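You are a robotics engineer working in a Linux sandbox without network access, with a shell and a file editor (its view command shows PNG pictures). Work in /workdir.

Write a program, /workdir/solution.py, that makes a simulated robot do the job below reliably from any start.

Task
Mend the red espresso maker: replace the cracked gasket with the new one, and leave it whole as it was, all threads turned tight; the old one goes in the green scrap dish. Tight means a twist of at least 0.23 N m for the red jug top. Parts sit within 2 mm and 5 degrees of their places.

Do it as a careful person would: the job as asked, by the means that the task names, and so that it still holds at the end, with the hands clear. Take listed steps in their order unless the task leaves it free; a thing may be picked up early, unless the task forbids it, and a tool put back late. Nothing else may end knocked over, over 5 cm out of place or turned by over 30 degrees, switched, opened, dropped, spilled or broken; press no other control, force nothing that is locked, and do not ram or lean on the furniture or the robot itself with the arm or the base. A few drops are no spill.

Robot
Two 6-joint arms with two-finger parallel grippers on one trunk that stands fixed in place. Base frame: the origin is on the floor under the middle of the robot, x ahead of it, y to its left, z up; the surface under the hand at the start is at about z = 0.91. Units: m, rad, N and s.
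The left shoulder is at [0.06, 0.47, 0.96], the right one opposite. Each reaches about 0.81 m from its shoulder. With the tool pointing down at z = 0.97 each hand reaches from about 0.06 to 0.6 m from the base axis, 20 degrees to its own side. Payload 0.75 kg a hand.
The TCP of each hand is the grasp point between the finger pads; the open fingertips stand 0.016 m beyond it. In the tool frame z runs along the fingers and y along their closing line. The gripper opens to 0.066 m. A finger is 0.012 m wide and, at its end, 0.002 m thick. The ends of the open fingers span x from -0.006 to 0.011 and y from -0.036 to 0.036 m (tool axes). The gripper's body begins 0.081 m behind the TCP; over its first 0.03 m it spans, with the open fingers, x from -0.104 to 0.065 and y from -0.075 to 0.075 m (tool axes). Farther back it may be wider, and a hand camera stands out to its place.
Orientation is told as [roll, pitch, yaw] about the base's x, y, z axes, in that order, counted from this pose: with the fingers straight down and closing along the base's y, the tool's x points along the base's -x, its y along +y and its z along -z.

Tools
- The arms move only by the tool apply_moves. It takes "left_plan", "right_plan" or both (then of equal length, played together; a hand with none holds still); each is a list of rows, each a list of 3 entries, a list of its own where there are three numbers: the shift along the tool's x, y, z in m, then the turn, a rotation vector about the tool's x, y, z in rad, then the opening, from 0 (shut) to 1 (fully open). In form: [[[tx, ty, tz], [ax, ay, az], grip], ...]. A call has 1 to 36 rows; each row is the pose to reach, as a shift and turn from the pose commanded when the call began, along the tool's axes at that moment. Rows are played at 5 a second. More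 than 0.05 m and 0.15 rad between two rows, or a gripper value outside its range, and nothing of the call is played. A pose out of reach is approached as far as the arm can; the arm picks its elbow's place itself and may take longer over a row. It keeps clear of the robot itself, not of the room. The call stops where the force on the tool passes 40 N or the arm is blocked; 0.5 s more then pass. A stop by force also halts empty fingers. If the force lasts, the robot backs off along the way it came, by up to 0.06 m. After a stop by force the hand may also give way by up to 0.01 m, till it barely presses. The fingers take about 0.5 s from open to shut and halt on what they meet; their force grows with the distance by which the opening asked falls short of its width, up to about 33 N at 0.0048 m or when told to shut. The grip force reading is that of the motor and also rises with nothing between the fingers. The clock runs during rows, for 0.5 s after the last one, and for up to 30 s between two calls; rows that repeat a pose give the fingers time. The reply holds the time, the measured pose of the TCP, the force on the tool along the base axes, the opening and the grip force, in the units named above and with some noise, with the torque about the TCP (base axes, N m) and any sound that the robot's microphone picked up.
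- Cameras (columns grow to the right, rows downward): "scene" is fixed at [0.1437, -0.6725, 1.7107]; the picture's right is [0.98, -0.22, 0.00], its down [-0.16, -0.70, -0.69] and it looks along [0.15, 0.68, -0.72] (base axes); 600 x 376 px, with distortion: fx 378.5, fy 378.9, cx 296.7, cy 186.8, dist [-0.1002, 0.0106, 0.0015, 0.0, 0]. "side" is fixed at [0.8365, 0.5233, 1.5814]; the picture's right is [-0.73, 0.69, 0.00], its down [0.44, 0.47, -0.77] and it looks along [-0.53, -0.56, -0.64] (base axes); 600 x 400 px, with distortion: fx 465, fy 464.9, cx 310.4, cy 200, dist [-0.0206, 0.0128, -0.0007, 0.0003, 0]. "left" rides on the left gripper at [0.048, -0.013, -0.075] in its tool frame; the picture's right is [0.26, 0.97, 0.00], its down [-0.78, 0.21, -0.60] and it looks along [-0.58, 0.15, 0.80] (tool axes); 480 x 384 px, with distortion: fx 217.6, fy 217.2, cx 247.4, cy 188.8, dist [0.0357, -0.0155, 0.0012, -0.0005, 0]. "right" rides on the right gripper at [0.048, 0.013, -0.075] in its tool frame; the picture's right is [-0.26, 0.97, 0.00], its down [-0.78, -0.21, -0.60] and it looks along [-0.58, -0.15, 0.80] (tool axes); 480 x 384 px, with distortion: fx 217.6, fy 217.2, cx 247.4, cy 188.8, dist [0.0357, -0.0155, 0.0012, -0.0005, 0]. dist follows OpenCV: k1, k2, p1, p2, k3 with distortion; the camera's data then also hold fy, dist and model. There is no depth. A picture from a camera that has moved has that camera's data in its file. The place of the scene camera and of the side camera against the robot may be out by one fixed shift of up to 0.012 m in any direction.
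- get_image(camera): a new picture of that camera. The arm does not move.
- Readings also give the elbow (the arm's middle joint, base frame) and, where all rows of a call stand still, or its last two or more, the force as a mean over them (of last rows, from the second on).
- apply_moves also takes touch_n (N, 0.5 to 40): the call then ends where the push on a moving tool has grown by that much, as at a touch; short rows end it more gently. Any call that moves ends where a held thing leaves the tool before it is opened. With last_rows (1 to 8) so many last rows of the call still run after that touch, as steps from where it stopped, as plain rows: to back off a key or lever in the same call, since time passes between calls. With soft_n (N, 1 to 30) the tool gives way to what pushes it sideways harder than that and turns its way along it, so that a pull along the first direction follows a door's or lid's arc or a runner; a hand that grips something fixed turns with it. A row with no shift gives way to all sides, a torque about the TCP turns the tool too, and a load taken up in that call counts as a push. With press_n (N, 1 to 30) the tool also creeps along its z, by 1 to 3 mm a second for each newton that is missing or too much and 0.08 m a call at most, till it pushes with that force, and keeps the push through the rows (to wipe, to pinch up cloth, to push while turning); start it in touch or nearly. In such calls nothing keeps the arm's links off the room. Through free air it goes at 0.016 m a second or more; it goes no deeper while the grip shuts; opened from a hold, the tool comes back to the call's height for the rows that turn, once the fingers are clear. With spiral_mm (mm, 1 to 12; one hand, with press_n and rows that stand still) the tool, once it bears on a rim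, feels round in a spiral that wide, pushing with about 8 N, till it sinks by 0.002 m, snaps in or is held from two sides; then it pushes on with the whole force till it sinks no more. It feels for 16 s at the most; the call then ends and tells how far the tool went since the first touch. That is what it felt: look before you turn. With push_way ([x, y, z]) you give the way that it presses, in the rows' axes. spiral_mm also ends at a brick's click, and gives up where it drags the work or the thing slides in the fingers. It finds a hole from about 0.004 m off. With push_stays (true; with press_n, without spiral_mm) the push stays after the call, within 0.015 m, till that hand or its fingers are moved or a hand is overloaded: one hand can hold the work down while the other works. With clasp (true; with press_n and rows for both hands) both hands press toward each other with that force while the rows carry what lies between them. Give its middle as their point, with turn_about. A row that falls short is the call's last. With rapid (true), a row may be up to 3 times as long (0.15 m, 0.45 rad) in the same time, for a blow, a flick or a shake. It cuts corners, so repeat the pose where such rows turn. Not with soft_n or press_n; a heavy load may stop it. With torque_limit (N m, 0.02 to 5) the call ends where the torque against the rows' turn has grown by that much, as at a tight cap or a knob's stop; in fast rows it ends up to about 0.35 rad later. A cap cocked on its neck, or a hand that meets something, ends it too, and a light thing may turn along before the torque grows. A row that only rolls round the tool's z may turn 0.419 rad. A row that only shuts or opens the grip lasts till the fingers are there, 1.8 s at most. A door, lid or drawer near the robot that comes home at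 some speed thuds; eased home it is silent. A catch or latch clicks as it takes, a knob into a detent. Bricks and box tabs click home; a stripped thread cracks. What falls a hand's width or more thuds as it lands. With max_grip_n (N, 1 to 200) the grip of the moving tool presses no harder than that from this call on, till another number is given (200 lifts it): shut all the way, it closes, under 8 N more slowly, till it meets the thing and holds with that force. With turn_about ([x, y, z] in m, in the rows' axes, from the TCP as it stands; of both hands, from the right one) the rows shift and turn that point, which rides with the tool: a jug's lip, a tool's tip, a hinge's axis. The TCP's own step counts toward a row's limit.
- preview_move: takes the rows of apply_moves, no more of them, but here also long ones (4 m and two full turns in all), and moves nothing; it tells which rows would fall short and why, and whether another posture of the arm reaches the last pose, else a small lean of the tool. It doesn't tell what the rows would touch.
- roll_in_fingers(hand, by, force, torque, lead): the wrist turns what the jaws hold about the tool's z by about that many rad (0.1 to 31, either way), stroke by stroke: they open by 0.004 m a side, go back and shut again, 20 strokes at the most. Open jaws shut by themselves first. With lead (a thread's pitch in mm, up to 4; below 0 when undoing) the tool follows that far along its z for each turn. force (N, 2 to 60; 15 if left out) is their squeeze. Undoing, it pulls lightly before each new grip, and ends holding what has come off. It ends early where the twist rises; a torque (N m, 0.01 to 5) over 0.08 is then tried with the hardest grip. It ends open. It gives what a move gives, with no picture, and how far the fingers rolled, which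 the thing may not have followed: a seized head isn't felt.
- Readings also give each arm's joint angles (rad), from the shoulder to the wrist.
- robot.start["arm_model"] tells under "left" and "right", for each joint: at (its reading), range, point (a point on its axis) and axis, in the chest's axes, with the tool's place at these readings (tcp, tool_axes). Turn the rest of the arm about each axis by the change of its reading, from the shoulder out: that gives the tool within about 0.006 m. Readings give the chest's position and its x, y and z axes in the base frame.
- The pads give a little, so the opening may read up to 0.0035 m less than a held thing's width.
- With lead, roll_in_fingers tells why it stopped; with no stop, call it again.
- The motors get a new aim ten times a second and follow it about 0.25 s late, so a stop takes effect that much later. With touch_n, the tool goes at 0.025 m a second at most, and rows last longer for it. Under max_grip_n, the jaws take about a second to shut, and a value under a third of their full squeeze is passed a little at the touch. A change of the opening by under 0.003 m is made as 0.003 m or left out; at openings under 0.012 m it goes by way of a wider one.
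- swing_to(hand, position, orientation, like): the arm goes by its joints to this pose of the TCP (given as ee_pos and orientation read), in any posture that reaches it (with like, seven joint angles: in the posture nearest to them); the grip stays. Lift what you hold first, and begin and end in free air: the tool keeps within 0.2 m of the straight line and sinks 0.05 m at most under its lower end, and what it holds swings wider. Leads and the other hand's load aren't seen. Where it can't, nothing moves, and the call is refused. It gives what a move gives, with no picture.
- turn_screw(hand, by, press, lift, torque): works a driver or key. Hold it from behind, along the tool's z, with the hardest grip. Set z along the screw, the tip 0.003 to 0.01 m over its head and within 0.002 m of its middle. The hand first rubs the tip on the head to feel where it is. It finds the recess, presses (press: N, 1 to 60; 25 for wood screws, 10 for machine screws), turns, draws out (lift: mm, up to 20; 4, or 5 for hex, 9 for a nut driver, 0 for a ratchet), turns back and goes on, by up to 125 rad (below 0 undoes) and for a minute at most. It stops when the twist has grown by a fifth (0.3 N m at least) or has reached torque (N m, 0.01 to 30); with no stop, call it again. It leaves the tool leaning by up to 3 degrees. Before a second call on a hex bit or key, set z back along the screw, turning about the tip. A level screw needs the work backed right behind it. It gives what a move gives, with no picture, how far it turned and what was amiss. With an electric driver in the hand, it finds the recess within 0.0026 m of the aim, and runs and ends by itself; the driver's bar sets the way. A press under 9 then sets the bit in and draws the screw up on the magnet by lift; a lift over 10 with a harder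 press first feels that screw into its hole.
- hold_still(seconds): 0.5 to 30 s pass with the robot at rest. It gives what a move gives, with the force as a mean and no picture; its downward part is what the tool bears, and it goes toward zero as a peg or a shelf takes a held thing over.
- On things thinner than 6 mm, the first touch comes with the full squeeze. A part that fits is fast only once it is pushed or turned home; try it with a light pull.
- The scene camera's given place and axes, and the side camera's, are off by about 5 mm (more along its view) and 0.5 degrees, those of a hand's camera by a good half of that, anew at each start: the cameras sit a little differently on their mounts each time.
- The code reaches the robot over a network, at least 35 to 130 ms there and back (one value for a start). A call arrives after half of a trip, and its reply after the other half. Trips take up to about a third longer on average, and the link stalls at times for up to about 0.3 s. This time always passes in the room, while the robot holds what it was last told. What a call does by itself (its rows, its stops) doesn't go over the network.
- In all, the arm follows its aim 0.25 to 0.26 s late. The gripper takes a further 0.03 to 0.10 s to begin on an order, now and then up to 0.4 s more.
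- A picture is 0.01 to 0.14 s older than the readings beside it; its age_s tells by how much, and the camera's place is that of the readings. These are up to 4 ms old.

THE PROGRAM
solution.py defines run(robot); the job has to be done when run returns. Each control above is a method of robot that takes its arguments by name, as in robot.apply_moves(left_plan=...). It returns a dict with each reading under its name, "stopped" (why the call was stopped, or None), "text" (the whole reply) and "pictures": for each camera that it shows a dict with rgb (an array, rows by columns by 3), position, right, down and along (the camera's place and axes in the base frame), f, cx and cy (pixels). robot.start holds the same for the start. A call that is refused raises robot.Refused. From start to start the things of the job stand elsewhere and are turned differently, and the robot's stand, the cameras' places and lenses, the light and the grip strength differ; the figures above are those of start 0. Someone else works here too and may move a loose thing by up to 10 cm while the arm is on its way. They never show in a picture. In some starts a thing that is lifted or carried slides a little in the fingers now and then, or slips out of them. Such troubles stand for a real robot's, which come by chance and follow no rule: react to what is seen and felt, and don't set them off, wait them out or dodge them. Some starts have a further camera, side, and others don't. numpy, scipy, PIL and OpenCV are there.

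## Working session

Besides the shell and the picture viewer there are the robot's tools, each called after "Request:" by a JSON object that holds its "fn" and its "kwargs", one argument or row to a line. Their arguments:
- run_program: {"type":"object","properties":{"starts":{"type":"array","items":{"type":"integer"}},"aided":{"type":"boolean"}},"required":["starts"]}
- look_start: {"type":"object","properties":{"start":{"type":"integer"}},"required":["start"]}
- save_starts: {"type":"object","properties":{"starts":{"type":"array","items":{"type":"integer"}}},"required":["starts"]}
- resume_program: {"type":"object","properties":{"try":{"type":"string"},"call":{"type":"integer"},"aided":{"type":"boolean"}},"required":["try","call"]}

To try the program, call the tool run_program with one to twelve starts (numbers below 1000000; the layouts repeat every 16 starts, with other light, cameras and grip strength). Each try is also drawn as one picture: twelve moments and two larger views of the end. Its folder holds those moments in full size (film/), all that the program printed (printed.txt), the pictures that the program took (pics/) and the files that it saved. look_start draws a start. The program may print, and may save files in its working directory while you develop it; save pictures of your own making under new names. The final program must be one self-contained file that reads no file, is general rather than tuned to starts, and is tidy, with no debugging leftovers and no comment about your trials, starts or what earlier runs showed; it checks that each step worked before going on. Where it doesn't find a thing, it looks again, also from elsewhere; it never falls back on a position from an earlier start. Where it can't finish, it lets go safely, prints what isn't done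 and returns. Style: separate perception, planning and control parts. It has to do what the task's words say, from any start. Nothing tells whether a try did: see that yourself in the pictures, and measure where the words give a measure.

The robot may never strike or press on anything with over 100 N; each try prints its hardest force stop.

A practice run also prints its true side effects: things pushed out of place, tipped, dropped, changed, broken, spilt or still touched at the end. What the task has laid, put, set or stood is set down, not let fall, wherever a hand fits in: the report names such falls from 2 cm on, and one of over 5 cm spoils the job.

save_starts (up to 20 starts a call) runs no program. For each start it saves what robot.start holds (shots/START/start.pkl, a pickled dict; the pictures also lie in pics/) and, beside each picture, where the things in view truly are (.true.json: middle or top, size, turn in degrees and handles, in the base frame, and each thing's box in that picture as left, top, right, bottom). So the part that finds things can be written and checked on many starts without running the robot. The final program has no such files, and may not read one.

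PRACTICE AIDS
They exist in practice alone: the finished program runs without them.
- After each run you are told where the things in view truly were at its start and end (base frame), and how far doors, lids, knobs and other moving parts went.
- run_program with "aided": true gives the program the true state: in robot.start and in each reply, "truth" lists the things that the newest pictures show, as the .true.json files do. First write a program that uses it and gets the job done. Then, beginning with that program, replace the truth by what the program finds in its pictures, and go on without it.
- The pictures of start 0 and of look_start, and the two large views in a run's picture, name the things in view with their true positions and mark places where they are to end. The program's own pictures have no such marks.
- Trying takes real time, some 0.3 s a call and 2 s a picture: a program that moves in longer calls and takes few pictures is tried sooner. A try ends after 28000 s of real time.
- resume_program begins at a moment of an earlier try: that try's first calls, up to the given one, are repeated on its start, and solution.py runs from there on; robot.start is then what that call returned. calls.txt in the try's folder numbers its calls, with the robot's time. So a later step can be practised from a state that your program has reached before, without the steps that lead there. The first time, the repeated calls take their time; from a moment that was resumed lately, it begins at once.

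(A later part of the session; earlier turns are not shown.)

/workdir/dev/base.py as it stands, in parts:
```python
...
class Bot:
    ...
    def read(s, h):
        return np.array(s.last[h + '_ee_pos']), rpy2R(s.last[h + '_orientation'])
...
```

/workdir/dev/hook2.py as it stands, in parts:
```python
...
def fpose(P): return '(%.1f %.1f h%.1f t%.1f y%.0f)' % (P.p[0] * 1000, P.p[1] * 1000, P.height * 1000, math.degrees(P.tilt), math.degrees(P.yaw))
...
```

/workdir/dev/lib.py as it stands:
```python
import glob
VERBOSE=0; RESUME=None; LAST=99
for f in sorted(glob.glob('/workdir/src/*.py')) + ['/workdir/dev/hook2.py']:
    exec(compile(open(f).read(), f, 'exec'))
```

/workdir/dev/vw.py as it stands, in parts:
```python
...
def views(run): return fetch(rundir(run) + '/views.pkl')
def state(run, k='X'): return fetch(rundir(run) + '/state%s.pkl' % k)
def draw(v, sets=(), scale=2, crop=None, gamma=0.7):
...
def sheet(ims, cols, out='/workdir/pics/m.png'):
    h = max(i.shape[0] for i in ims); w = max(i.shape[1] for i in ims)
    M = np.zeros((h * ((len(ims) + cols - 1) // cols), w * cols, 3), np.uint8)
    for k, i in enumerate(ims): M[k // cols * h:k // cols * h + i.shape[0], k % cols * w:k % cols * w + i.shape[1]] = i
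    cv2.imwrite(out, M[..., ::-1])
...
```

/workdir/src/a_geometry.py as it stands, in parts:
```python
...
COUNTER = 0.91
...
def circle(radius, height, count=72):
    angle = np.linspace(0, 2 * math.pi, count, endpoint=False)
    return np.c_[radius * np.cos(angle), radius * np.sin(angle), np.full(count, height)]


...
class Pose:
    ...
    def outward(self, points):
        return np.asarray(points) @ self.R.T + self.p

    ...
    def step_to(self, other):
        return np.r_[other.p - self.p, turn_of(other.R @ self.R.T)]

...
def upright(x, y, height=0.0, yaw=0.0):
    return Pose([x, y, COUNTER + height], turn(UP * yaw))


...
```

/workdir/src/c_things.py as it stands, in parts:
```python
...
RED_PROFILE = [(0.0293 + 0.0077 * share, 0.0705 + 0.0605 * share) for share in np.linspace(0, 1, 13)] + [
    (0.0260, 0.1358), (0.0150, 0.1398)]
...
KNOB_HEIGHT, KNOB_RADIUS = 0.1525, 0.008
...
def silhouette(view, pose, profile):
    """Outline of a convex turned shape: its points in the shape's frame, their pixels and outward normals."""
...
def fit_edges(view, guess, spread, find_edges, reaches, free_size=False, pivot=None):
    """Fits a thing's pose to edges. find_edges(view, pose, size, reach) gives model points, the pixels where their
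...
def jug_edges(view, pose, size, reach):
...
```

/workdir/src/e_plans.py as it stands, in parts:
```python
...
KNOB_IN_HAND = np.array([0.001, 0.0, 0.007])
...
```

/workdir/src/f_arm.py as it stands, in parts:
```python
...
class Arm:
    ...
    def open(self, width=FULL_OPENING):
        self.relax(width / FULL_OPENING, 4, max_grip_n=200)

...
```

```bash
cd /workdir; cat dev/tj.py; cat > dev/th.py <<'E'
exec(open('/workdir/dev/vw.py').read().split("if __name__")[0])
ims=[]
for run in sys.argv[1:]:
    for v in views(run):
        t=[t for t in v.truth or [] if 'jug top' in t['name']]
        if not t or v.camera!='left' and v.camera!='right' or t[0]['tilt']>5: continue
        t=t[0]; yaw=math.radians(t['yaw']+180); h=t['foot_top_z'][0]-0.049-0.91+0.0005
        c=np.array(t['centre'][:2])-0.0115*np.array([math.cos(yaw),math.sin(yaw)])
        if not 0.013<v.opening<0.017: continue
        knob=v.tool.outward(KNOB_IN_HAND)
        if np.hypot(*(knob[:2]-c))>0.02: continue
        g=upright(knob[0],knob[1],knob[2]-KNOB_HEIGHT-COUNTER,yaw)
        j,_,share=fit_edges(v,g,[0.003]*3+[0,0,0],jug_edges,(15,8,4,3))
        print(run,v.n,'true h %.1f guess h %.1f fit h %.1f'%(h*1000,g.height*1000,j.height*1000),'shift',((j.p-g.p)*1000).round(1),'share %.2f'%share)
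        if 'start1' in run and len(ims)<4:
            pts,pix,nor,_=jug_edges(v,j,1,3)
            im=draw(v,[(g.outward(silhouette(v,g,RED_PROFILE)[0]),(0,255,0)),(j.outward(silhouette(v,j,RED_PROFILE)[0]),(0,0,255))],3)
            for u in pix: cv2.circle(im,tuple(((u+0.5)*3-0.5).round().astype(int).tolist()),2,(255,255,0),1)
            ims.append(im[100:700,450:1050])
if ims: sheet(ims,2)
E
python3 dev/th.py 042_start1 042_start2 042_start3 042_start4
```

```text
exec(open('/workdir/dev/vw.py').read())
def T(v,key):
    return next((t for t in v.truth or [] if key in t['name']),None)
for run in sys.argv[1:]:
  o=[]
  for v in views(run):
    t=T(v,'red jug')
    if not t or not v.located or v.tool.R[2,2]>-0.7: continue
    yaw=math.radians(t['yaw']+180); c=np.array(t['centre'])-0.011*heading(yaw); h=t['foot_top_z'][0]-COUNTER-0.049
    if norm(v.tool.p[:2]-c[:2])>0.06: continue
    j=find_jug(v,upright(c[0],c[1],h,yaw+0.5))
    o.append('%d:%s'%(v.n,j and round(math.degrees(wrapped(j.yaw-yaw)))))
  print(run,' '.join(o))
042_start1 25 true h 12.5 guess h 6.8 fit h 7.0 shift [-0.2  0.2  0.2] share 0.99
042_start1 29 true h 0.5 guess h -4.7 fit h -4.4 shift [-0.1  0.3  0.3] share 1.00
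042_start1 34 true h 0.5 guess h -4.5 fit h -3.9 shift [-0.3  0.   0.6] share 1.00
042_start1 47 true h 11.5 guess h 6.6 fit h 6.3 shift [ 0.4 -0.5 -0.3] share 1.00
042_start1 51 true h 0.5 guess h -4.1 fit h -4.4 shift [ 0.5 -0.5 -0.3] share 1.00
042_start1 57 true h 0.5 guess h -4.2 fit h -4.2 shift [ 0.7  0.3 -0. ] share 1.00
042_start1 68 true h 12.5 guess h 6.2 fit h 7.1 shift [-0.   0.1  0.9] share 0.99
042_start1 72 true h 0.5 guess h -5.4 fit h -4.4 shift [0.1 0.1 0.9] share 1.00
042_start1 77 true h 0.5 guess h -5.4 fit h -4.2 shift [-0.1  0.1  1.2] share 1.00
042_start1 88 true h 12.5 guess h 7.3 fit h 7.5 shift [ 0.2 -0.1  0.2] share 1.00
042_start1 92 true h 0.5 guess h -4.6 fit h -4.3 shift [ 0.3 -0.1  0.3] share 1.00
042_start1 97 true h 0.5 guess h -4.7 fit h -4.2 shift [0.2 0.2 0.5] share 1.00
042_start1 110 true h 11.5 guess h 6.1 fit h 5.8 shift [ 0.2 -0.3 -0.3] share 1.00
042_start1 114 true h 0.5 guess h -4.2 fit h -4.4 shift [ 0.4 -0.3 -0.2] share 1.00
042_start1 119 true h 0.5 guess h -4.3 fit h -4.2 shift [0.4 0.2 0. ] share 1.00
042_start1 130 true h 10.5 guess h 5.1 fit h 5.2 shift [-0.2  0.3  0.1] share 1.00
042_start1 134 true h 0.5 guess h -4.6 fit h -4.4 shift [0.  0.3 0.2] share 1.00
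042_start1 139 true h 0.5 guess h -4.6 fit h -4.2 shift [-0.3  0.1  0.3] share 1.00
042_start2 26 true h 13.5 guess h 12.9 fit h 11.9 shift [ 0. -0. -1.] share 0.94
042_start2 30 true h 0.5 guess h 0.5 fit h -0.4 shift [ 0.1 -0.1 -1. ] share 0.94
042_start2 105 true h -2.5 guess h -2.0 fit h -3.1 shift [-0.4  0.7 -1. ] share 1.00
042_start2 109 true h -48.5 guess h -48.4 fit h -49.3 shift [-0.5  0.8 -0.9] share 1.00
042_start3 24 true h 5.5 guess h 5.8 fit h 5.9 shift [ 0.5 -0.2  0.1] share 0.89
042_start3 30 true h 0.5 guess h 0.9 fit h 1.0 shift [ 0.5 -0.2  0.2] share 0.87
042_start3 106 true h -0.5 guess h 1.0 fit h 0.1 shift [-0.3  0.4 -0.8] share 0.90
042_start3 110 true h -48.5 guess h -48.1 fit h -48.7 shift [-0.4  0.5 -0.7] share 0.91
042_start3 296 true h 27.5 guess h 28.0 fit h 27.9 shift [-0.4  0.3 -0.1] share 0.86
042_start3 300 true h 21.5 guess h 21.2 fit h 21.1 shift [-0.1  0.2 -0.1] share 0.85
042_start3 307 true h 6.5 guess h 7.0 fit h 6.9 shift [-0.1  0.1 -0.1] share 0.88
042_start3 386 true h 5.5 guess h 5.9 fit h 5.9 shift [-0.1  0.1 -0.1] share 0.91
042_start3 392 true h 0.5 guess h 0.9 fit h 1.0 shift [ 0.2 -0.   0.1] share 0.93
042_start4 26 true h 10.5 guess h 9.6 fit h 10.5 shift [-0.1 -0.2  0.9] share 0.93
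042_start4 31 true h 0.5 guess h -1.0 fit h -0.1 shift [ 0.  -0.2  1. ] share 0.93
042_start4 112 true h -0.5 guess h -0.4 fit h -2.0 shift [ 0.3 -0.1 -1.6] share 0.97
042_start4 117 true h -48.5 guess h -48.4 fit h -49.9 shift [ 0.2 -0.1 -1.5] share 0.96
042_start4 283 true h 28.5 guess h 27.7 fit h 27.7 shift [ 0.  -0.1 -0. ] share 0.94
042_start4 286 true h 19.5 guess h 18.7 fit h 18.7 shift [-0.  -0.1 -0. ] share 0.93
042_start4 293 true h 6.5 guess h 6.1 fit h 5.9 shift [-0.  -0.1 -0.2] share 0.94
042_start4 385 true h 11.5 guess h 9.8 fit h 10.9 shift [-0.2  0.3  1.1] share 1.00
042_start4 389 true h 0.5 guess h -0.7 fit h 0.3 shift [-0.2  0.2  0.9] share 1.00
```

View /workdir/pics/m.png

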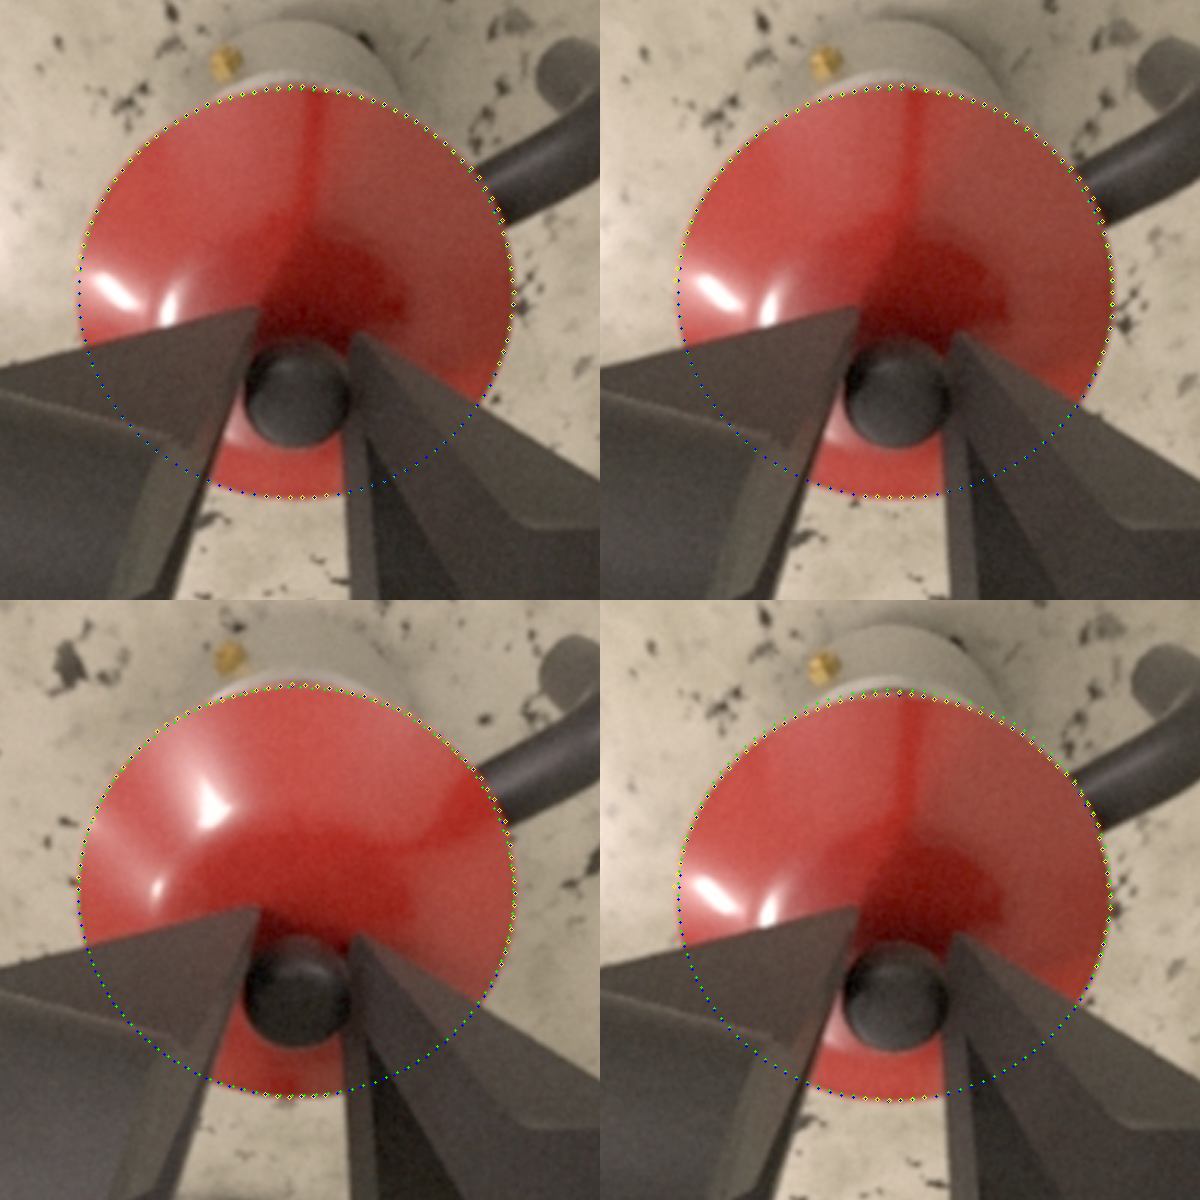

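```bash
cd /workdir; cat src/b_counter.py | sed -n 1,320p
```

```text
# ----------------------------------------------------------------------------
# Perception: pictures, and where they were taken from
# ----------------------------------------------------------------------------

MAP_ORIGIN = np.array([0.22, -0.50])
MAP_SHAPE = (1140, 660)
MAP_STEP = 0.001
MAP_X, MAP_Y = np.meshgrid((MAP_ORIGIN[0] + MAP_STEP * np.arange(MAP_SHAPE[1])).astype(np.float32),
                           (MAP_ORIGIN[1] + MAP_STEP * np.arange(MAP_SHAPE[0])).astype(np.float32))


class View:
    """A picture with its lens and the best known pose of its camera."""

    def __init__(self, camera, picture):
        self.camera = camera
        self.rgb = np.asarray(picture["rgb"])[..., :3]
        self.height, self.width = self.rgb.shape[:2]
        self.focal = (float(picture["f"]), float(picture.get("fy", picture["f"])))
        self.centre = (float(picture["cx"]), float(picture["cy"]))
        self.distortion = [float(k) for k in picture.get("dist", [0] * 5)]
        self.told = Pose(picture["position"],
                         squared_up(np.array([picture["right"], picture["down"], picture["along"]]).T))
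        self.pose = self.told
        self.located = False
        self.smooth = cv2.GaussianBlur(self.rgb.astype(np.float32), (0, 0), 0.6)
        self.light = self.smooth.mean(2)
        self.level, self.tint = self._counter_colour()
        self.colour = self.smooth / (self.level * np.exp(self.tint))

    def _counter_colour(self):
        """Brightness and colour cast, taken from the bare counter."""
        spots = np.stack([MAP_X[200:1050:4, 80:430:4], MAP_Y[200:1050:4, 80:430:4]], -1).reshape(-1, 2)
        spots = np.c_[spots, np.full(len(spots), COUNTER)]
        pixels = self.project(spots)[self.shows(spots)].astype(int)
        rgb = self.smooth[pixels[:, 1], pixels[:, 0]] if len(pixels) > 50 else self.smooth[::4, ::4].reshape(-1, 3)
        light = rgb.mean(1) + 1
        cast = np.log((rgb + 1) / light[:, None])
        bare = (light > 0.6 * np.percentile(light, 85)) & (np.abs(cast).max(1) < 0.3)
        if bare.sum() < 20:
            bare[:] = True
        return float(np.median(light[bare])), np.median(cast[bare], 0).astype(np.float32)

    def pixels(self, local):
        depth = np.maximum(local[..., 2], 1e-4)
        x = np.clip(local[..., 0] / depth, -1.7, 1.7)
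        y = np.clip(local[..., 1] / depth, -1.7, 1.7)
        k1, k2, p1, p2, k3 = self.distortion
        r2 = x * x + y * y
        gain = 1 + r2 * (k1 + r2 * (k2 + r2 * k3))
        u = x * gain + 2 * p1 * x * y + p2 * (r2 + 2 * x * x)
        v = y * gain + p1 * (r2 + 2 * y * y) + 2 * p2 * x * y
        return np.stack([u * self.focal[0] + self.centre[0], v * self.focal[1] + self.centre[1]], -1)

    def project(self, points):
        return self.pixels(self.pose.inward(points))

    def inside(self, pixels, margin=2):
        return ((pixels[..., 0] > margin) & (pixels[..., 0] < self.width - 1 - margin)
                & (pixels[..., 1] > margin) & (pixels[..., 1] < self.height - 1 - margin))

    def shows(self, points):
        local = self.pose.inward(points)
        return (np.hypot(local[..., 0], local[..., 1]) < 1.6 * local[..., 2]) & self.inside(self.pixels(local))

    def rays(self, pixels):
        pixels = np.asarray(pixels, float)
        lens = np.array([[self.focal[0], 0, self.centre[0]], [0, self.focal[1], self.centre[1]], [0, 0, 1]])
        flat = cv2.undistortPoints(pixels.reshape(-1, 1, 2), lens, np.array(self.distortion)).reshape(pixels.shape)
        return np.concatenate([flat, np.ones(flat.shape[:-1] + (1,))], -1) @ self.pose.R.T

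    def at_height(self, pixels, height):
        rays = self.rays(pixels)
        return self.pose.p + rays * ((COUNTER + height - self.pose.p[2]) / rays[..., 2:])

    def sample(self, image, points):
        pixels = self.project(points)
        return map_coordinates(image, [pixels[..., 1], pixels[..., 0]], order=1, mode="nearest")

    def bare_counter(self):
        """Mask of what has the counter's colour, its small speckles included."""
        colour = cv2.GaussianBlur(self.colour, (0, 0), 0.8) + 0.06
        light = colour.mean(2)
        tinted = np.abs(np.log(colour / light[..., None])).max(2) > 0.17
        dark = light < 0.5
        large = cv2.morphologyEx((tinted | dark).astype(np.uint8), cv2.MORPH_OPEN, disc(5))
        bright = cv2.morphologyEx((tinted & ~dark).astype(np.uint8), cv2.MORPH_OPEN, disc(1))
        return ((cv2.dilate(large, disc(3)) | cv2.dilate(bright, disc(2))) == 0).astype(np.uint8)

    def speckles(self, blur=1.0):
        """The counter's pattern as seen from straight above: pattern, where it is valid, size of a pixel there."""
        p, R = self.pose.p.astype(np.float32), self.pose.R.astype(np.float32)
        x, y, drop = MAP_X - p[0], MAP_Y - p[1], np.float32(max(p[2] - COUNTER, 0.005))
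        local = np.stack([x * R[0, k] + y * R[1, k] - drop * R[2, k] for k in range(3)], -1)
        pixels = self.pixels(local)
        u, v = np.ascontiguousarray(pixels[..., 0]), np.ascontiguousarray(pixels[..., 1])
        depth = np.maximum(local[..., 2], 1e-3)
        size = np.sqrt(depth ** 3 / drop) / self.focal[0] * ((x * x + y * y) / drop ** 2 + 1) ** 0.125
        valid = (self.inside(pixels) & (np.hypot(local[..., 0], local[..., 1]) < 1.6 * local[..., 2]) & (size < 0.006)
                 & (cv2.remap(self.bare_counter(), u, v, cv2.INTER_NEAREST) > 0)).astype(np.float32)
        grey = cv2.remap(np.log(self.light + 0.1 * self.level), u, v, cv2.INTER_CUBIC)
        ground = cv2.GaussianBlur(grey * valid, (0, 0), 6) / (cv2.GaussianBlur(valid, (0, 0), 6) + 1e-3)
        return cv2.GaussianBlur((grey - ground) * valid, (0, 0), blur) * valid, valid, size


def blobs(mask, least):
    """The connected parts of a mask with so many pixels or more, the largest first."""
    count, labels, stats, _ = cv2.connectedComponentsWithStats(mask.astype(np.uint8))
    order = sorted(range(1, count), key=lambda k: -stats[k, cv2.CC_STAT_AREA])
    return [labels == k for k in order if stats[k, cv2.CC_STAT_AREA] >= least]


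def match_speckles(known, seen, reach, half=16, stride=16, least=0.55):
    """Finds patches of one top view in another; gives their places on the counter in both."""
    side = 2 * half + 1
    usable = ((cv2.blur(seen[1], (side, side)) > 0.85) & (cv2.blur(known[1], (side, side)) > 0.6)
              & (cv2.blur(seen[0] ** 2, (side, side)) > 0.015 ** 2))
    padded, pairs = np.pad(known[0], reach), []
    for y, x in np.argwhere(usable[half:-half:stride, half:-half:stride]) * stride + half:
        score = cv2.matchTemplate(padded[y - half:y + half + 2 * reach + 1, x - half:x + half + 2 * reach + 1],
                                  seen[0][y - half:y + half + 1, x - half:x + half + 1], cv2.TM_CCOEFF_NORMED)
        _, best, _, (i, j) = cv2.minMaxLoc(score)
        if best > least and 0 < i < 2 * reach and 0 < j < 2 * reach:
            dx = 0.5 * (score[j, i + 1] - score[j, i - 1]) / (2 * best - score[j, i + 1] - score[j, i - 1] + 1e-9)
            dy = 0.5 * (score[j + 1, i] - score[j - 1, i]) / (2 * best - score[j + 1, i] - score[j - 1, i] + 1e-9)
            pairs.append((x + i - reach + dx, y + j - reach + dy, x, y))
    pairs = np.array(pairs).reshape(-1, 4)
    return MAP_ORIGIN + MAP_STEP * pairs[:, :2], MAP_ORIGIN + MAP_STEP * pairs[:, 2:]


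def consistent(first, second, tolerance):
    """Keeps the matches that fit one plane."""
    if len(first) >= 10:
        found, keep = cv2.findHomography(second * 1000, first * 1000, cv2.RANSAC, tolerance * 1000, maxIters=3000)
        if found is not None and keep.sum() >= 10:
            return first[keep.ravel() > 0], second[keep.ravel() > 0]
    return first[:0], second[:0]


def on_counter(places):
    return np.c_[places, np.full(len(places), COUNTER)]


def counter_hits(pose, local_rays):
    rays = local_rays @ pose.R.T
    return pose.p[:2] + rays[:, :2] * ((COUNTER - pose.p[2]) / rays[:, 2:])


class CounterMap:
    """A picture of the counter's speckles, made in this run, against which each camera is located."""

    # Stages of a search: reach and half the patch's side in map steps, tolerance in m, blur.
    WIDEST = ((110, 26, 0.005, 2.0), (20, 20, 0.003, 1.4), (4, 16, 0.0012, 1.0))
    WIDE = ((45, 22, 0.004, 1.5), (10, 18, 0.002, 1.2), (4, 16, 0.0012, 1.0))
    NARROW = ((12, 16, 0.002, 1.0), (4, 14, 0.001, 0.8))

    def __init__(self):
        self.views = []
        self._clear()

    def _clear(self):
        self.total = np.zeros(MAP_SHAPE, np.float32)
        self.weight = np.zeros(MAP_SHAPE, np.float32)

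    def _paint(self, view):
        pattern, valid, size = view.speckles(0.7)
        weight = cv2.erode(valid, disc(2)) / (np.maximum(size, 0.0009) * 1000) ** 4
        self.total += pattern * weight
        self.weight += weight
        self.picture = (self.total / (self.weight + 1e-9), (self.weight > 0).astype(np.float32))

    def _repaint(self):
        self._clear()
        for view in self.views:
            self._paint(view)

    def add(self, view):
        view.located = True
        self.views.append(view)
        self._paint(view)

    def locate(self, view, wide=False):
        """Corrects the view's pose; tells whether that worked."""
        guess = view.pose
        for stages in ([self.WIDEST, self.WIDE] if wide else [self.NARROW, self.WIDE]):
            for reach, half, tolerance, blur in stages:
                known, seen = match_speckles(self.picture, view.speckles(blur), reach, half, half - 2)
                tried = len(known)
                known, seen = consistent(known, seen, tolerance)
                if not len(known):
                    break
                rays = view.pose.inward(on_counter(seen))
                fit = least_squares(
                    lambda step: np.r_[(counter_hits(guess.nudged(step), rays) - known).ravel() / (0.4 * tolerance),
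                                       step / np.repeat([0.015, 0.06], 3)],
                    guess.step_to(view.pose), loss="soft_l1", x_scale=np.repeat([0.01, 0.03], 3))
                view.pose = guess.nudged(fit.x)
            if len(known) >= max(25, 0.45 * tried) and norm(view.pose.p - guess.p) < (0.08 if wide else 0.03):
                view.located = True
                return True
            view.pose = guess
        return False

    def adjust(self):
        """Adjusts the poses of all the map's views together, which also levels the map."""
        views = self.views
        tops = [view.speckles() for view in views]
        links = []
        for i in range(len(views)):
            for j in range(i):
                first, second = consistent(*match_speckles(tops[i], tops[j], 5, 16, 24, 0.6), 0.0012)
                if len(first):
                    column, row = ((second - MAP_ORIGIN) / MAP_STEP).round().astype(int).T
                    spread = 0.0001 + 0.15 * np.hypot(tops[i][2][row, column], tops[j][2][row, column])
                    links.append((i, j, views[i].pose.inward(on_counter(first)),
                                  views[j].pose.inward(on_counter(second)), spread[:, None]))
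        trust = np.array([np.repeat([0.012, 0.06] if view.camera in HANDS else [0.008, 0.01], 3) for view in views])

        def misfit(steps):
            steps = steps.reshape(-1, 6)
            poses = [view.told.nudged(step) for view, step in zip(views, steps)]
            parts = [(steps / trust).ravel()]
            for i, j, first, second, spread in links:
                size = ((poses[i].p[2] + poses[j].p[2] - 2 * COUNTER)
                        / (views[i].pose.p[2] + views[j].pose.p[2] - 2 * COUNTER))
                parts.append(((counter_hits(poses[i], first) - counter_hits(poses[j], second)) / spread / size).ravel())
            return np.concatenate(parts)

        fit = least_squares(misfit, np.concatenate([view.told.step_to(view.pose) for view in views]),
                            loss="soft_l1", x_scale=np.tile(np.repeat([0.01, 0.03], 3), len(views)), max_nfev=12)
        for view, step in zip(views, fit.x.reshape(-1, 6)):
            view.pose = view.told.nudged(step)
        self._repaint()

    def rescale(self, centre, factor):
        for view in self.views:
            view.pose = Pose(centre + factor * (view.pose.p - centre), view.pose.R)
        self._repaint()

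    def bare(self):
        """Mask of the map where nothing stands: views from different places show the same speckles there, or it is a
        small patch amid those which some view shows speckled."""
        tops, best = [view.speckles(1.5)[:2] for view in self.views], np.zeros(MAP_SHAPE, np.float32)
        for i, (first, first_valid) in enumerate(tops):
            for second, second_valid in tops[:i]:
                both = first_valid * second_valid
                share, product, one, two = (cv2.blur(image * both, (21, 21))
                                            for image in (both, first * second, first ** 2, second ** 2))
                likeness = product / np.sqrt((one.clip(0) + 1e-5) * (two.clip(0) + 1e-5))
                best = np.maximum(best, likeness * both * (share > 0.6))
        bare = cv2.morphologyEx((best > 0.75).astype(np.uint8), cv2.MORPH_OPEN, disc(4))
        bare = cv2.morphologyEx(bare, cv2.MORPH_CLOSE, disc(10))
        speckled = np.any([valid * cv2.blur(pattern ** 2, (21, 21)) > 0.012 ** 2 for pattern, valid in tops], 0)
        for patch in blobs(bare == 0, 1):
            if patch.sum() * MAP_STEP ** 2 < 0.015 and speckled[patch].mean() > 0.85:
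                bare[patch] = 1
        return bare


def strongest_fall(image, pixels, normals, reach, gap=1.0):
    """Along each normal, the place where the image falls most: offset, size of the fall, values before and after."""
    offsets = np.arange(-reach - gap, reach + gap + 0.01, 0.25)
    line = pixels[:, None] + offsets[None, :, None] * normals[:, None]
    values = map_coordinates(image, [line[..., 1], line[..., 0]], order=1, mode="nearest")
    span = int(round(8 * gap))
    fall = values[:, :-span] - values[:, span:]
    offsets = offsets[span // 2:-span // 2]
    best = (fall * (1 - 0.4 * (offsets / reach) ** 2)).argmax(1)
    rows = np.arange(len(pixels))
    peak = fall[rows, best]
    weight = np.maximum(fall - 0.6 * peak[:, None], 0) * (np.abs(offsets - offsets[best][:, None]) < 1.6)
    found = (weight * offsets).sum(1) / (weight.sum(1) + 1e-9)
    return found, peak, values[rows, best], values[rows, best + span]


# Straight edges of a finger in tool axes, y counted outward from its tip's inner face: from, to, samples.
FINGER_EDGES = (((0.00937, 0.00045, 0.01717), (0.01621, 0.01637, -0.018), np.linspace(0.08, 1, 16)),
                ((-0.00052, 0.0, 0.01604), (0.00937, 0.00045, 0.01717), np.linspace(0.2, 0.8, 5)),
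                ((-0.02361, 0.00634, -0.048), (-0.00052, 0.0, 0.01604), np.linspace(0, 0.93, 16)))


def fit_mount(nominal, views):
    """The hand camera's true pose in tool axes, from the fingers' outlines in its own pictures."""
    def outline(view):
        points, ways, sides = [], [], []
        for side in (-1, 1):
            for first, last, shares in FINGER_EDGES:
                first, last = ((np.array(end) + [0, view.opening / 2, 0]) * [1, side, 1] for end in (first, last))
                points += [first + share * (last - first) for share in shares]
                ways += [unit(last - first)] * len(shares)
                sides += [side] * len(shares)
        return np.array(points), np.array(ways), np.array(sides)[:, None]

    step = np.zeros(6)
    for reach in (25, 25, 12, 6, 4, 3):
        mount, marks = nominal.nudged(step), []
        for view in views:
            points, ways, sides = outline(view)
            pixels = view.pixels(mount.inward(points))
            along = unit(view.pixels(mount.inward(points + 1e-4 * ways)) - pixels)
            normals = np.c_[along[:, 1], -along[:, 0]] * sides
            light = view.colour.max(2)
            offset = strongest_fall(-np.log(light + 0.15), pixels, normals, reach)[0]
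            pixels = pixels + offset[:, None] * normals
            offset, _, inner, outer = strongest_fall(-light, pixels, normals, 1.5)
            good = view.inside(pixels, 3) & (outer < 1.5 * inner - 0.08)
            marks.append((view, points[good], (pixels + offset[:, None] * normals)[good], normals[good]))

        def misfit(step):
            mount = nominal.nudged(step)
            parts = [((view.pixels(mount.inward(points)) - pixels) * normals).sum(1) / 0.5
                     for view, points, pixels, normals in marks]
            return np.concatenate(parts + [step / np.repeat([0.003, 0.004], 3)])

        fit = least_squares(misfit, step, loss="cauchy", f_scale=max(1.5, reach / 4), x_scale=0.003)
        step = fit.x
    good = int((np.abs(fit.fun[:-6]) < 1.5).sum())
    return nominal.nudged(step) if good >= 30 * len(views) else None
```

```bash
cd /workdir; cat > dev/ts.py <<'E'
exec(open('/workdir/dev/vw.py').read().split("if __name__")[0])
ims=[]
for run in sys.argv[1:]:
    st=state(run,1); w=st.world
    print(run,'jug',fpose(w.places['jug']))
    for v in w.counter.views: print('   map',v.camera,(v.told.step_to(v.pose)*[1000,1000,1000,57,57,57]).round(1))
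    for v in views(run)[6:12]:
        t=[t for t in v.truth or [] if 'jug top' in t['name']]
        if not t or t[0]['tilt']>5: continue
        t=t[0]; yaw=math.radians(t['yaw']+180); h=t['foot_top_z'][0]-0.049-0.91+0.0005
        c=np.array(t['centre'][:2])-0.0115*np.array([math.cos(yaw),math.sin(yaw)])
        g=upright(c[0],c[1],0,yaw)
        j,size,share=fit_edges(v,g,[0.03,0.03,0,0,0,0],jug_edges,(25,15,8,4,3),True)
        print('  ',v.n,v.located,'h %.1f'%(h*1000),'size %.4f share %.2f'%(size,share),fpose(j),(v.told.step_to(v.pose)*[1000,1000,1000,57,57,57]).round(1))
        if v.n==14:
            pts,pix,nor,_=jug_edges(v,j,size,3)
            im=draw(v,[(j.outward(silhouette(v,j,np.array(RED_PROFILE)*size)[0]),(0,0,255))],3)
            for u in pix: cv2.circle(im,tuple(((u+0.5)*3-0.5).round().astype(int).tolist()),2,(255,255,0),1)
            ims.append(im[0:600,450:1050])
if ims: sheet(ims,2)
E
python3 dev/ts.py 042_start1 042_start2 042_start3 042_start4
```

```text
042_start1 jug (378.7 115.9 h-5.8 t0.0 y144)
   map scene [-0.6  2.2 -8.4 -0.3  0.2  0.7]
   map left [ 4.3  3.  -1.9  2.1  1.2 -4.4]
   map left [ 6.1  5.1 -1.8  2.4  0.7 -4.3]
   map left [ 2.9 -2.4 -0.9  0.7  2.1 -4.5]
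   map right [-0.   1.9 -4.8  0.5  0.8  0.3]
   map right [-0.6 -1.  -4.5  0.4  1.   0.3]
   map right [-0.1  5.5 -5.2  0.8  0.5  0.5]
   map left [ 4.4  4.4 -1.   2.2  0.8 -4.3]
   14 True h 0.5 size 0.9793 share 0.94 (377.9 116.5 h-0.0 t0.0 y145) [ 4.4  4.4 -1.   2.2  0.8 -4.3]
   17 True h 0.5 size 0.9807 share 1.00 (377.8 116.8 h-0.0 t0.0 y145) [ 1.1  4.9 -2.5  2.4  0.9 -4.4]
   20 True h 0.5 size 0.9819 share 1.00 (377.8 116.8 h-0.0 t0.0 y145) [ 0.9  5.5 -2.3  2.4  1.  -4.4]
   25 True h 12.5 size 1.0295 share 0.99 (381.8 132.2 h0.0 t0.0 y82) [ 4.7  3.5 -0.6  2.1  1.  -4.4]
   29 True h 0.5 size 0.9815 share 1.00 (378.2 136.2 h-0.0 t0.0 y82) [ 4.7  3.6 -0.4  2.1  1.  -4.5]
   34 True h 0.5 size 0.9833 share 1.00 (377.9 119.9 h-0.0 t0.0 y145) [ 0.9  5.3 -2.5  2.5  0.9 -4.4]
042_start2 jug (357.0 190.1 h-1.0 t0.0 y64)
   map scene [-0.1 -0.8 -8.6 -0.3  0.1  0.1]
   map left [ 7.4  3.6 -2.9  1.1  1.3  0.5]
   map left [ 8.1  0.4 -2.8  1.3  0.9  0.5]
   map left [ 6.9  1.  -2.8  0.1  1.5  0.5]
   map right [-3.   1.1 -1.8  3.2  0.2 -0.1]
   map right [-3.8  1.7 -1.8  3.   0.9  0. ]
   map right [-0.8 -0.5 -3.8  2.5 -1.6  0.1]
   map left [ 7.3 -1.1 -2.6  1.   1.   0.5]
   14 True h 0.5 size 0.9964 share 0.91 (356.9 190.1 h-0.0 t0.0 y64) [ 7.3 -1.1 -2.6  1.   1.   0.5]
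   18 True h 0.5 size 0.9963 share 0.91 (356.9 190.1 h-0.0 t0.0 y64) [ 7.9  0.7 -2.7  1.   1.2  0.5]
   21 True h 0.5 size 0.9978 share 0.95 (356.9 190.2 h-0.0 t0.0 y64) [ 7.6  1.  -2.6  1.   1.2  0.6]
   26 True h 13.5 size 1.0511 share 0.94 (357.3 187.1 h0.0 t0.0 y15) [ 4.3 -4.  -2.8  0.8  0.9  0.6]
   30 True h 0.5 size 0.9981 share 0.94 (355.3 191.5 h-0.0 t0.0 y15) [ 4.2 -4.1 -2.8  0.8  1.   0.6]
   34 True h 0.5 size 0.9967 share 0.91 (355.3 191.8 h-0.0 t0.0 y15) [ 4.5 -4.2 -2.9  0.8  0.9  0.6]
042_start3 jug (446.5 163.0 h0.3 t0.0 y76)
   map scene [ -0.8 -15.1   3.7   0.2  -0.5  -0.1]
   map left [-8.3  1.6  5.5 -0.6 -0.6 -0.8]
   map left [-8.   0.4  4.8 -0.7 -0.5 -0.8]
   map left [-8.3  4.4  5.5 -0.1 -1.1 -0.8]
   map right [-4.4 -0.3 10.   2.3  3.  -2.1]
   map right [-4.1 -3.7 11.2  1.8  3.3 -1.9]
   map right [-3.5  2.5  6.9  3.6  0.8 -1.9]
   map left [-6.9  2.6  4.9 -0.5 -1.  -0.8]
   14 True h 0.5 size 1.0010 share 0.94 (446.6 163.0 h0.0 t0.0 y75) [-6.9  2.6  4.9 -0.5 -1.  -0.8]
   17 True h 0.5 size 1.0020 share 0.92 (446.7 162.9 h0.0 t0.0 y75) [-7.   2.4  5.  -0.4 -0.9 -0.8]
   20 True h 0.5 size 1.0058 share 0.91 (447.0 162.8 h0.0 t0.0 y75) [-6.8  2.3  5.1 -0.4 -0.9 -0.8]
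   24 True h 5.5 size 1.0255 share 0.88 (426.0 164.4 h0.0 t0.0 y62) [-7.   2.3  4.7 -0.5 -1.  -0.7]
   30 True h 0.5 size 1.0045 share 0.87 (424.6 165.8 h0.0 t0.0 y62) [-7.4  2.3  5.  -0.4 -1.  -0.7]
   34 True h 0.5 size 1.0015 share 0.92 (424.3 166.5 h0.0 t0.0 y62) [-7.   2.   5.  -0.4 -1.  -0.7]
042_start4 jug (357.8 214.2 h-0.9 t0.0 y124)
   map scene [-3.7  7.8  0.2  0.   0.1  0.2]
   map left [-2.9 -0.2  4.  -3.   0.2 -0.3]
   map left [-3.   0.2  4.1 -3.1  0.7 -0.4]
   map left [-1.6 -0.7  0.9 -1.9 -1.7 -0.4]
   map right [-1.5 -7.   6.7  0.6  2.2  1.1]
   map right [  1.7 -10.1   7.1   0.1   2.3   1.2]
   map right [-1.8 -4.8  5.5  2.   1.6  1.3]
   map left [-2.6 -0.3  1.3 -3.  -0.2 -0.3]
   14 True h 0.5 size 0.9970 share 0.95 (357.7 214.3 h-0.0 t0.0 y126) [-2.6 -0.3  1.3 -3.  -0.2 -0.3]
   18 True h 0.5 size 0.9999 share 0.95 (357.4 214.7 h-0.0 t0.0 y126) [-1.7 -0.5  4.3 -3.   0.1 -0.2]
   21 True h 0.5 size 1.0002 share 0.99 (357.4 214.7 h-0.0 t0.0 y126) [-1.6 -1.2  4.4 -3.   0.1 -0. ]
   26 True h 10.5 size 1.0447 share 0.93 (357.4 209.9 h0.0 t0.0 y16) [-3.4 -0.7 -0.1 -3.3 -0.3 -0. ]
   31 True h 0.5 size 0.9997 share 0.93 (355.8 215.4 h0.0 t0.0 y16) [-3.4 -0.9 -0.  -3.3 -0.3  0. ]
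   35 True h 0.5 size 0.9975 share 0.87 (355.2 215.7 h-0.0 t0.0 y16) [-3.6 -0.4 -0.1 -3.3 -0.4 -0.2]
```

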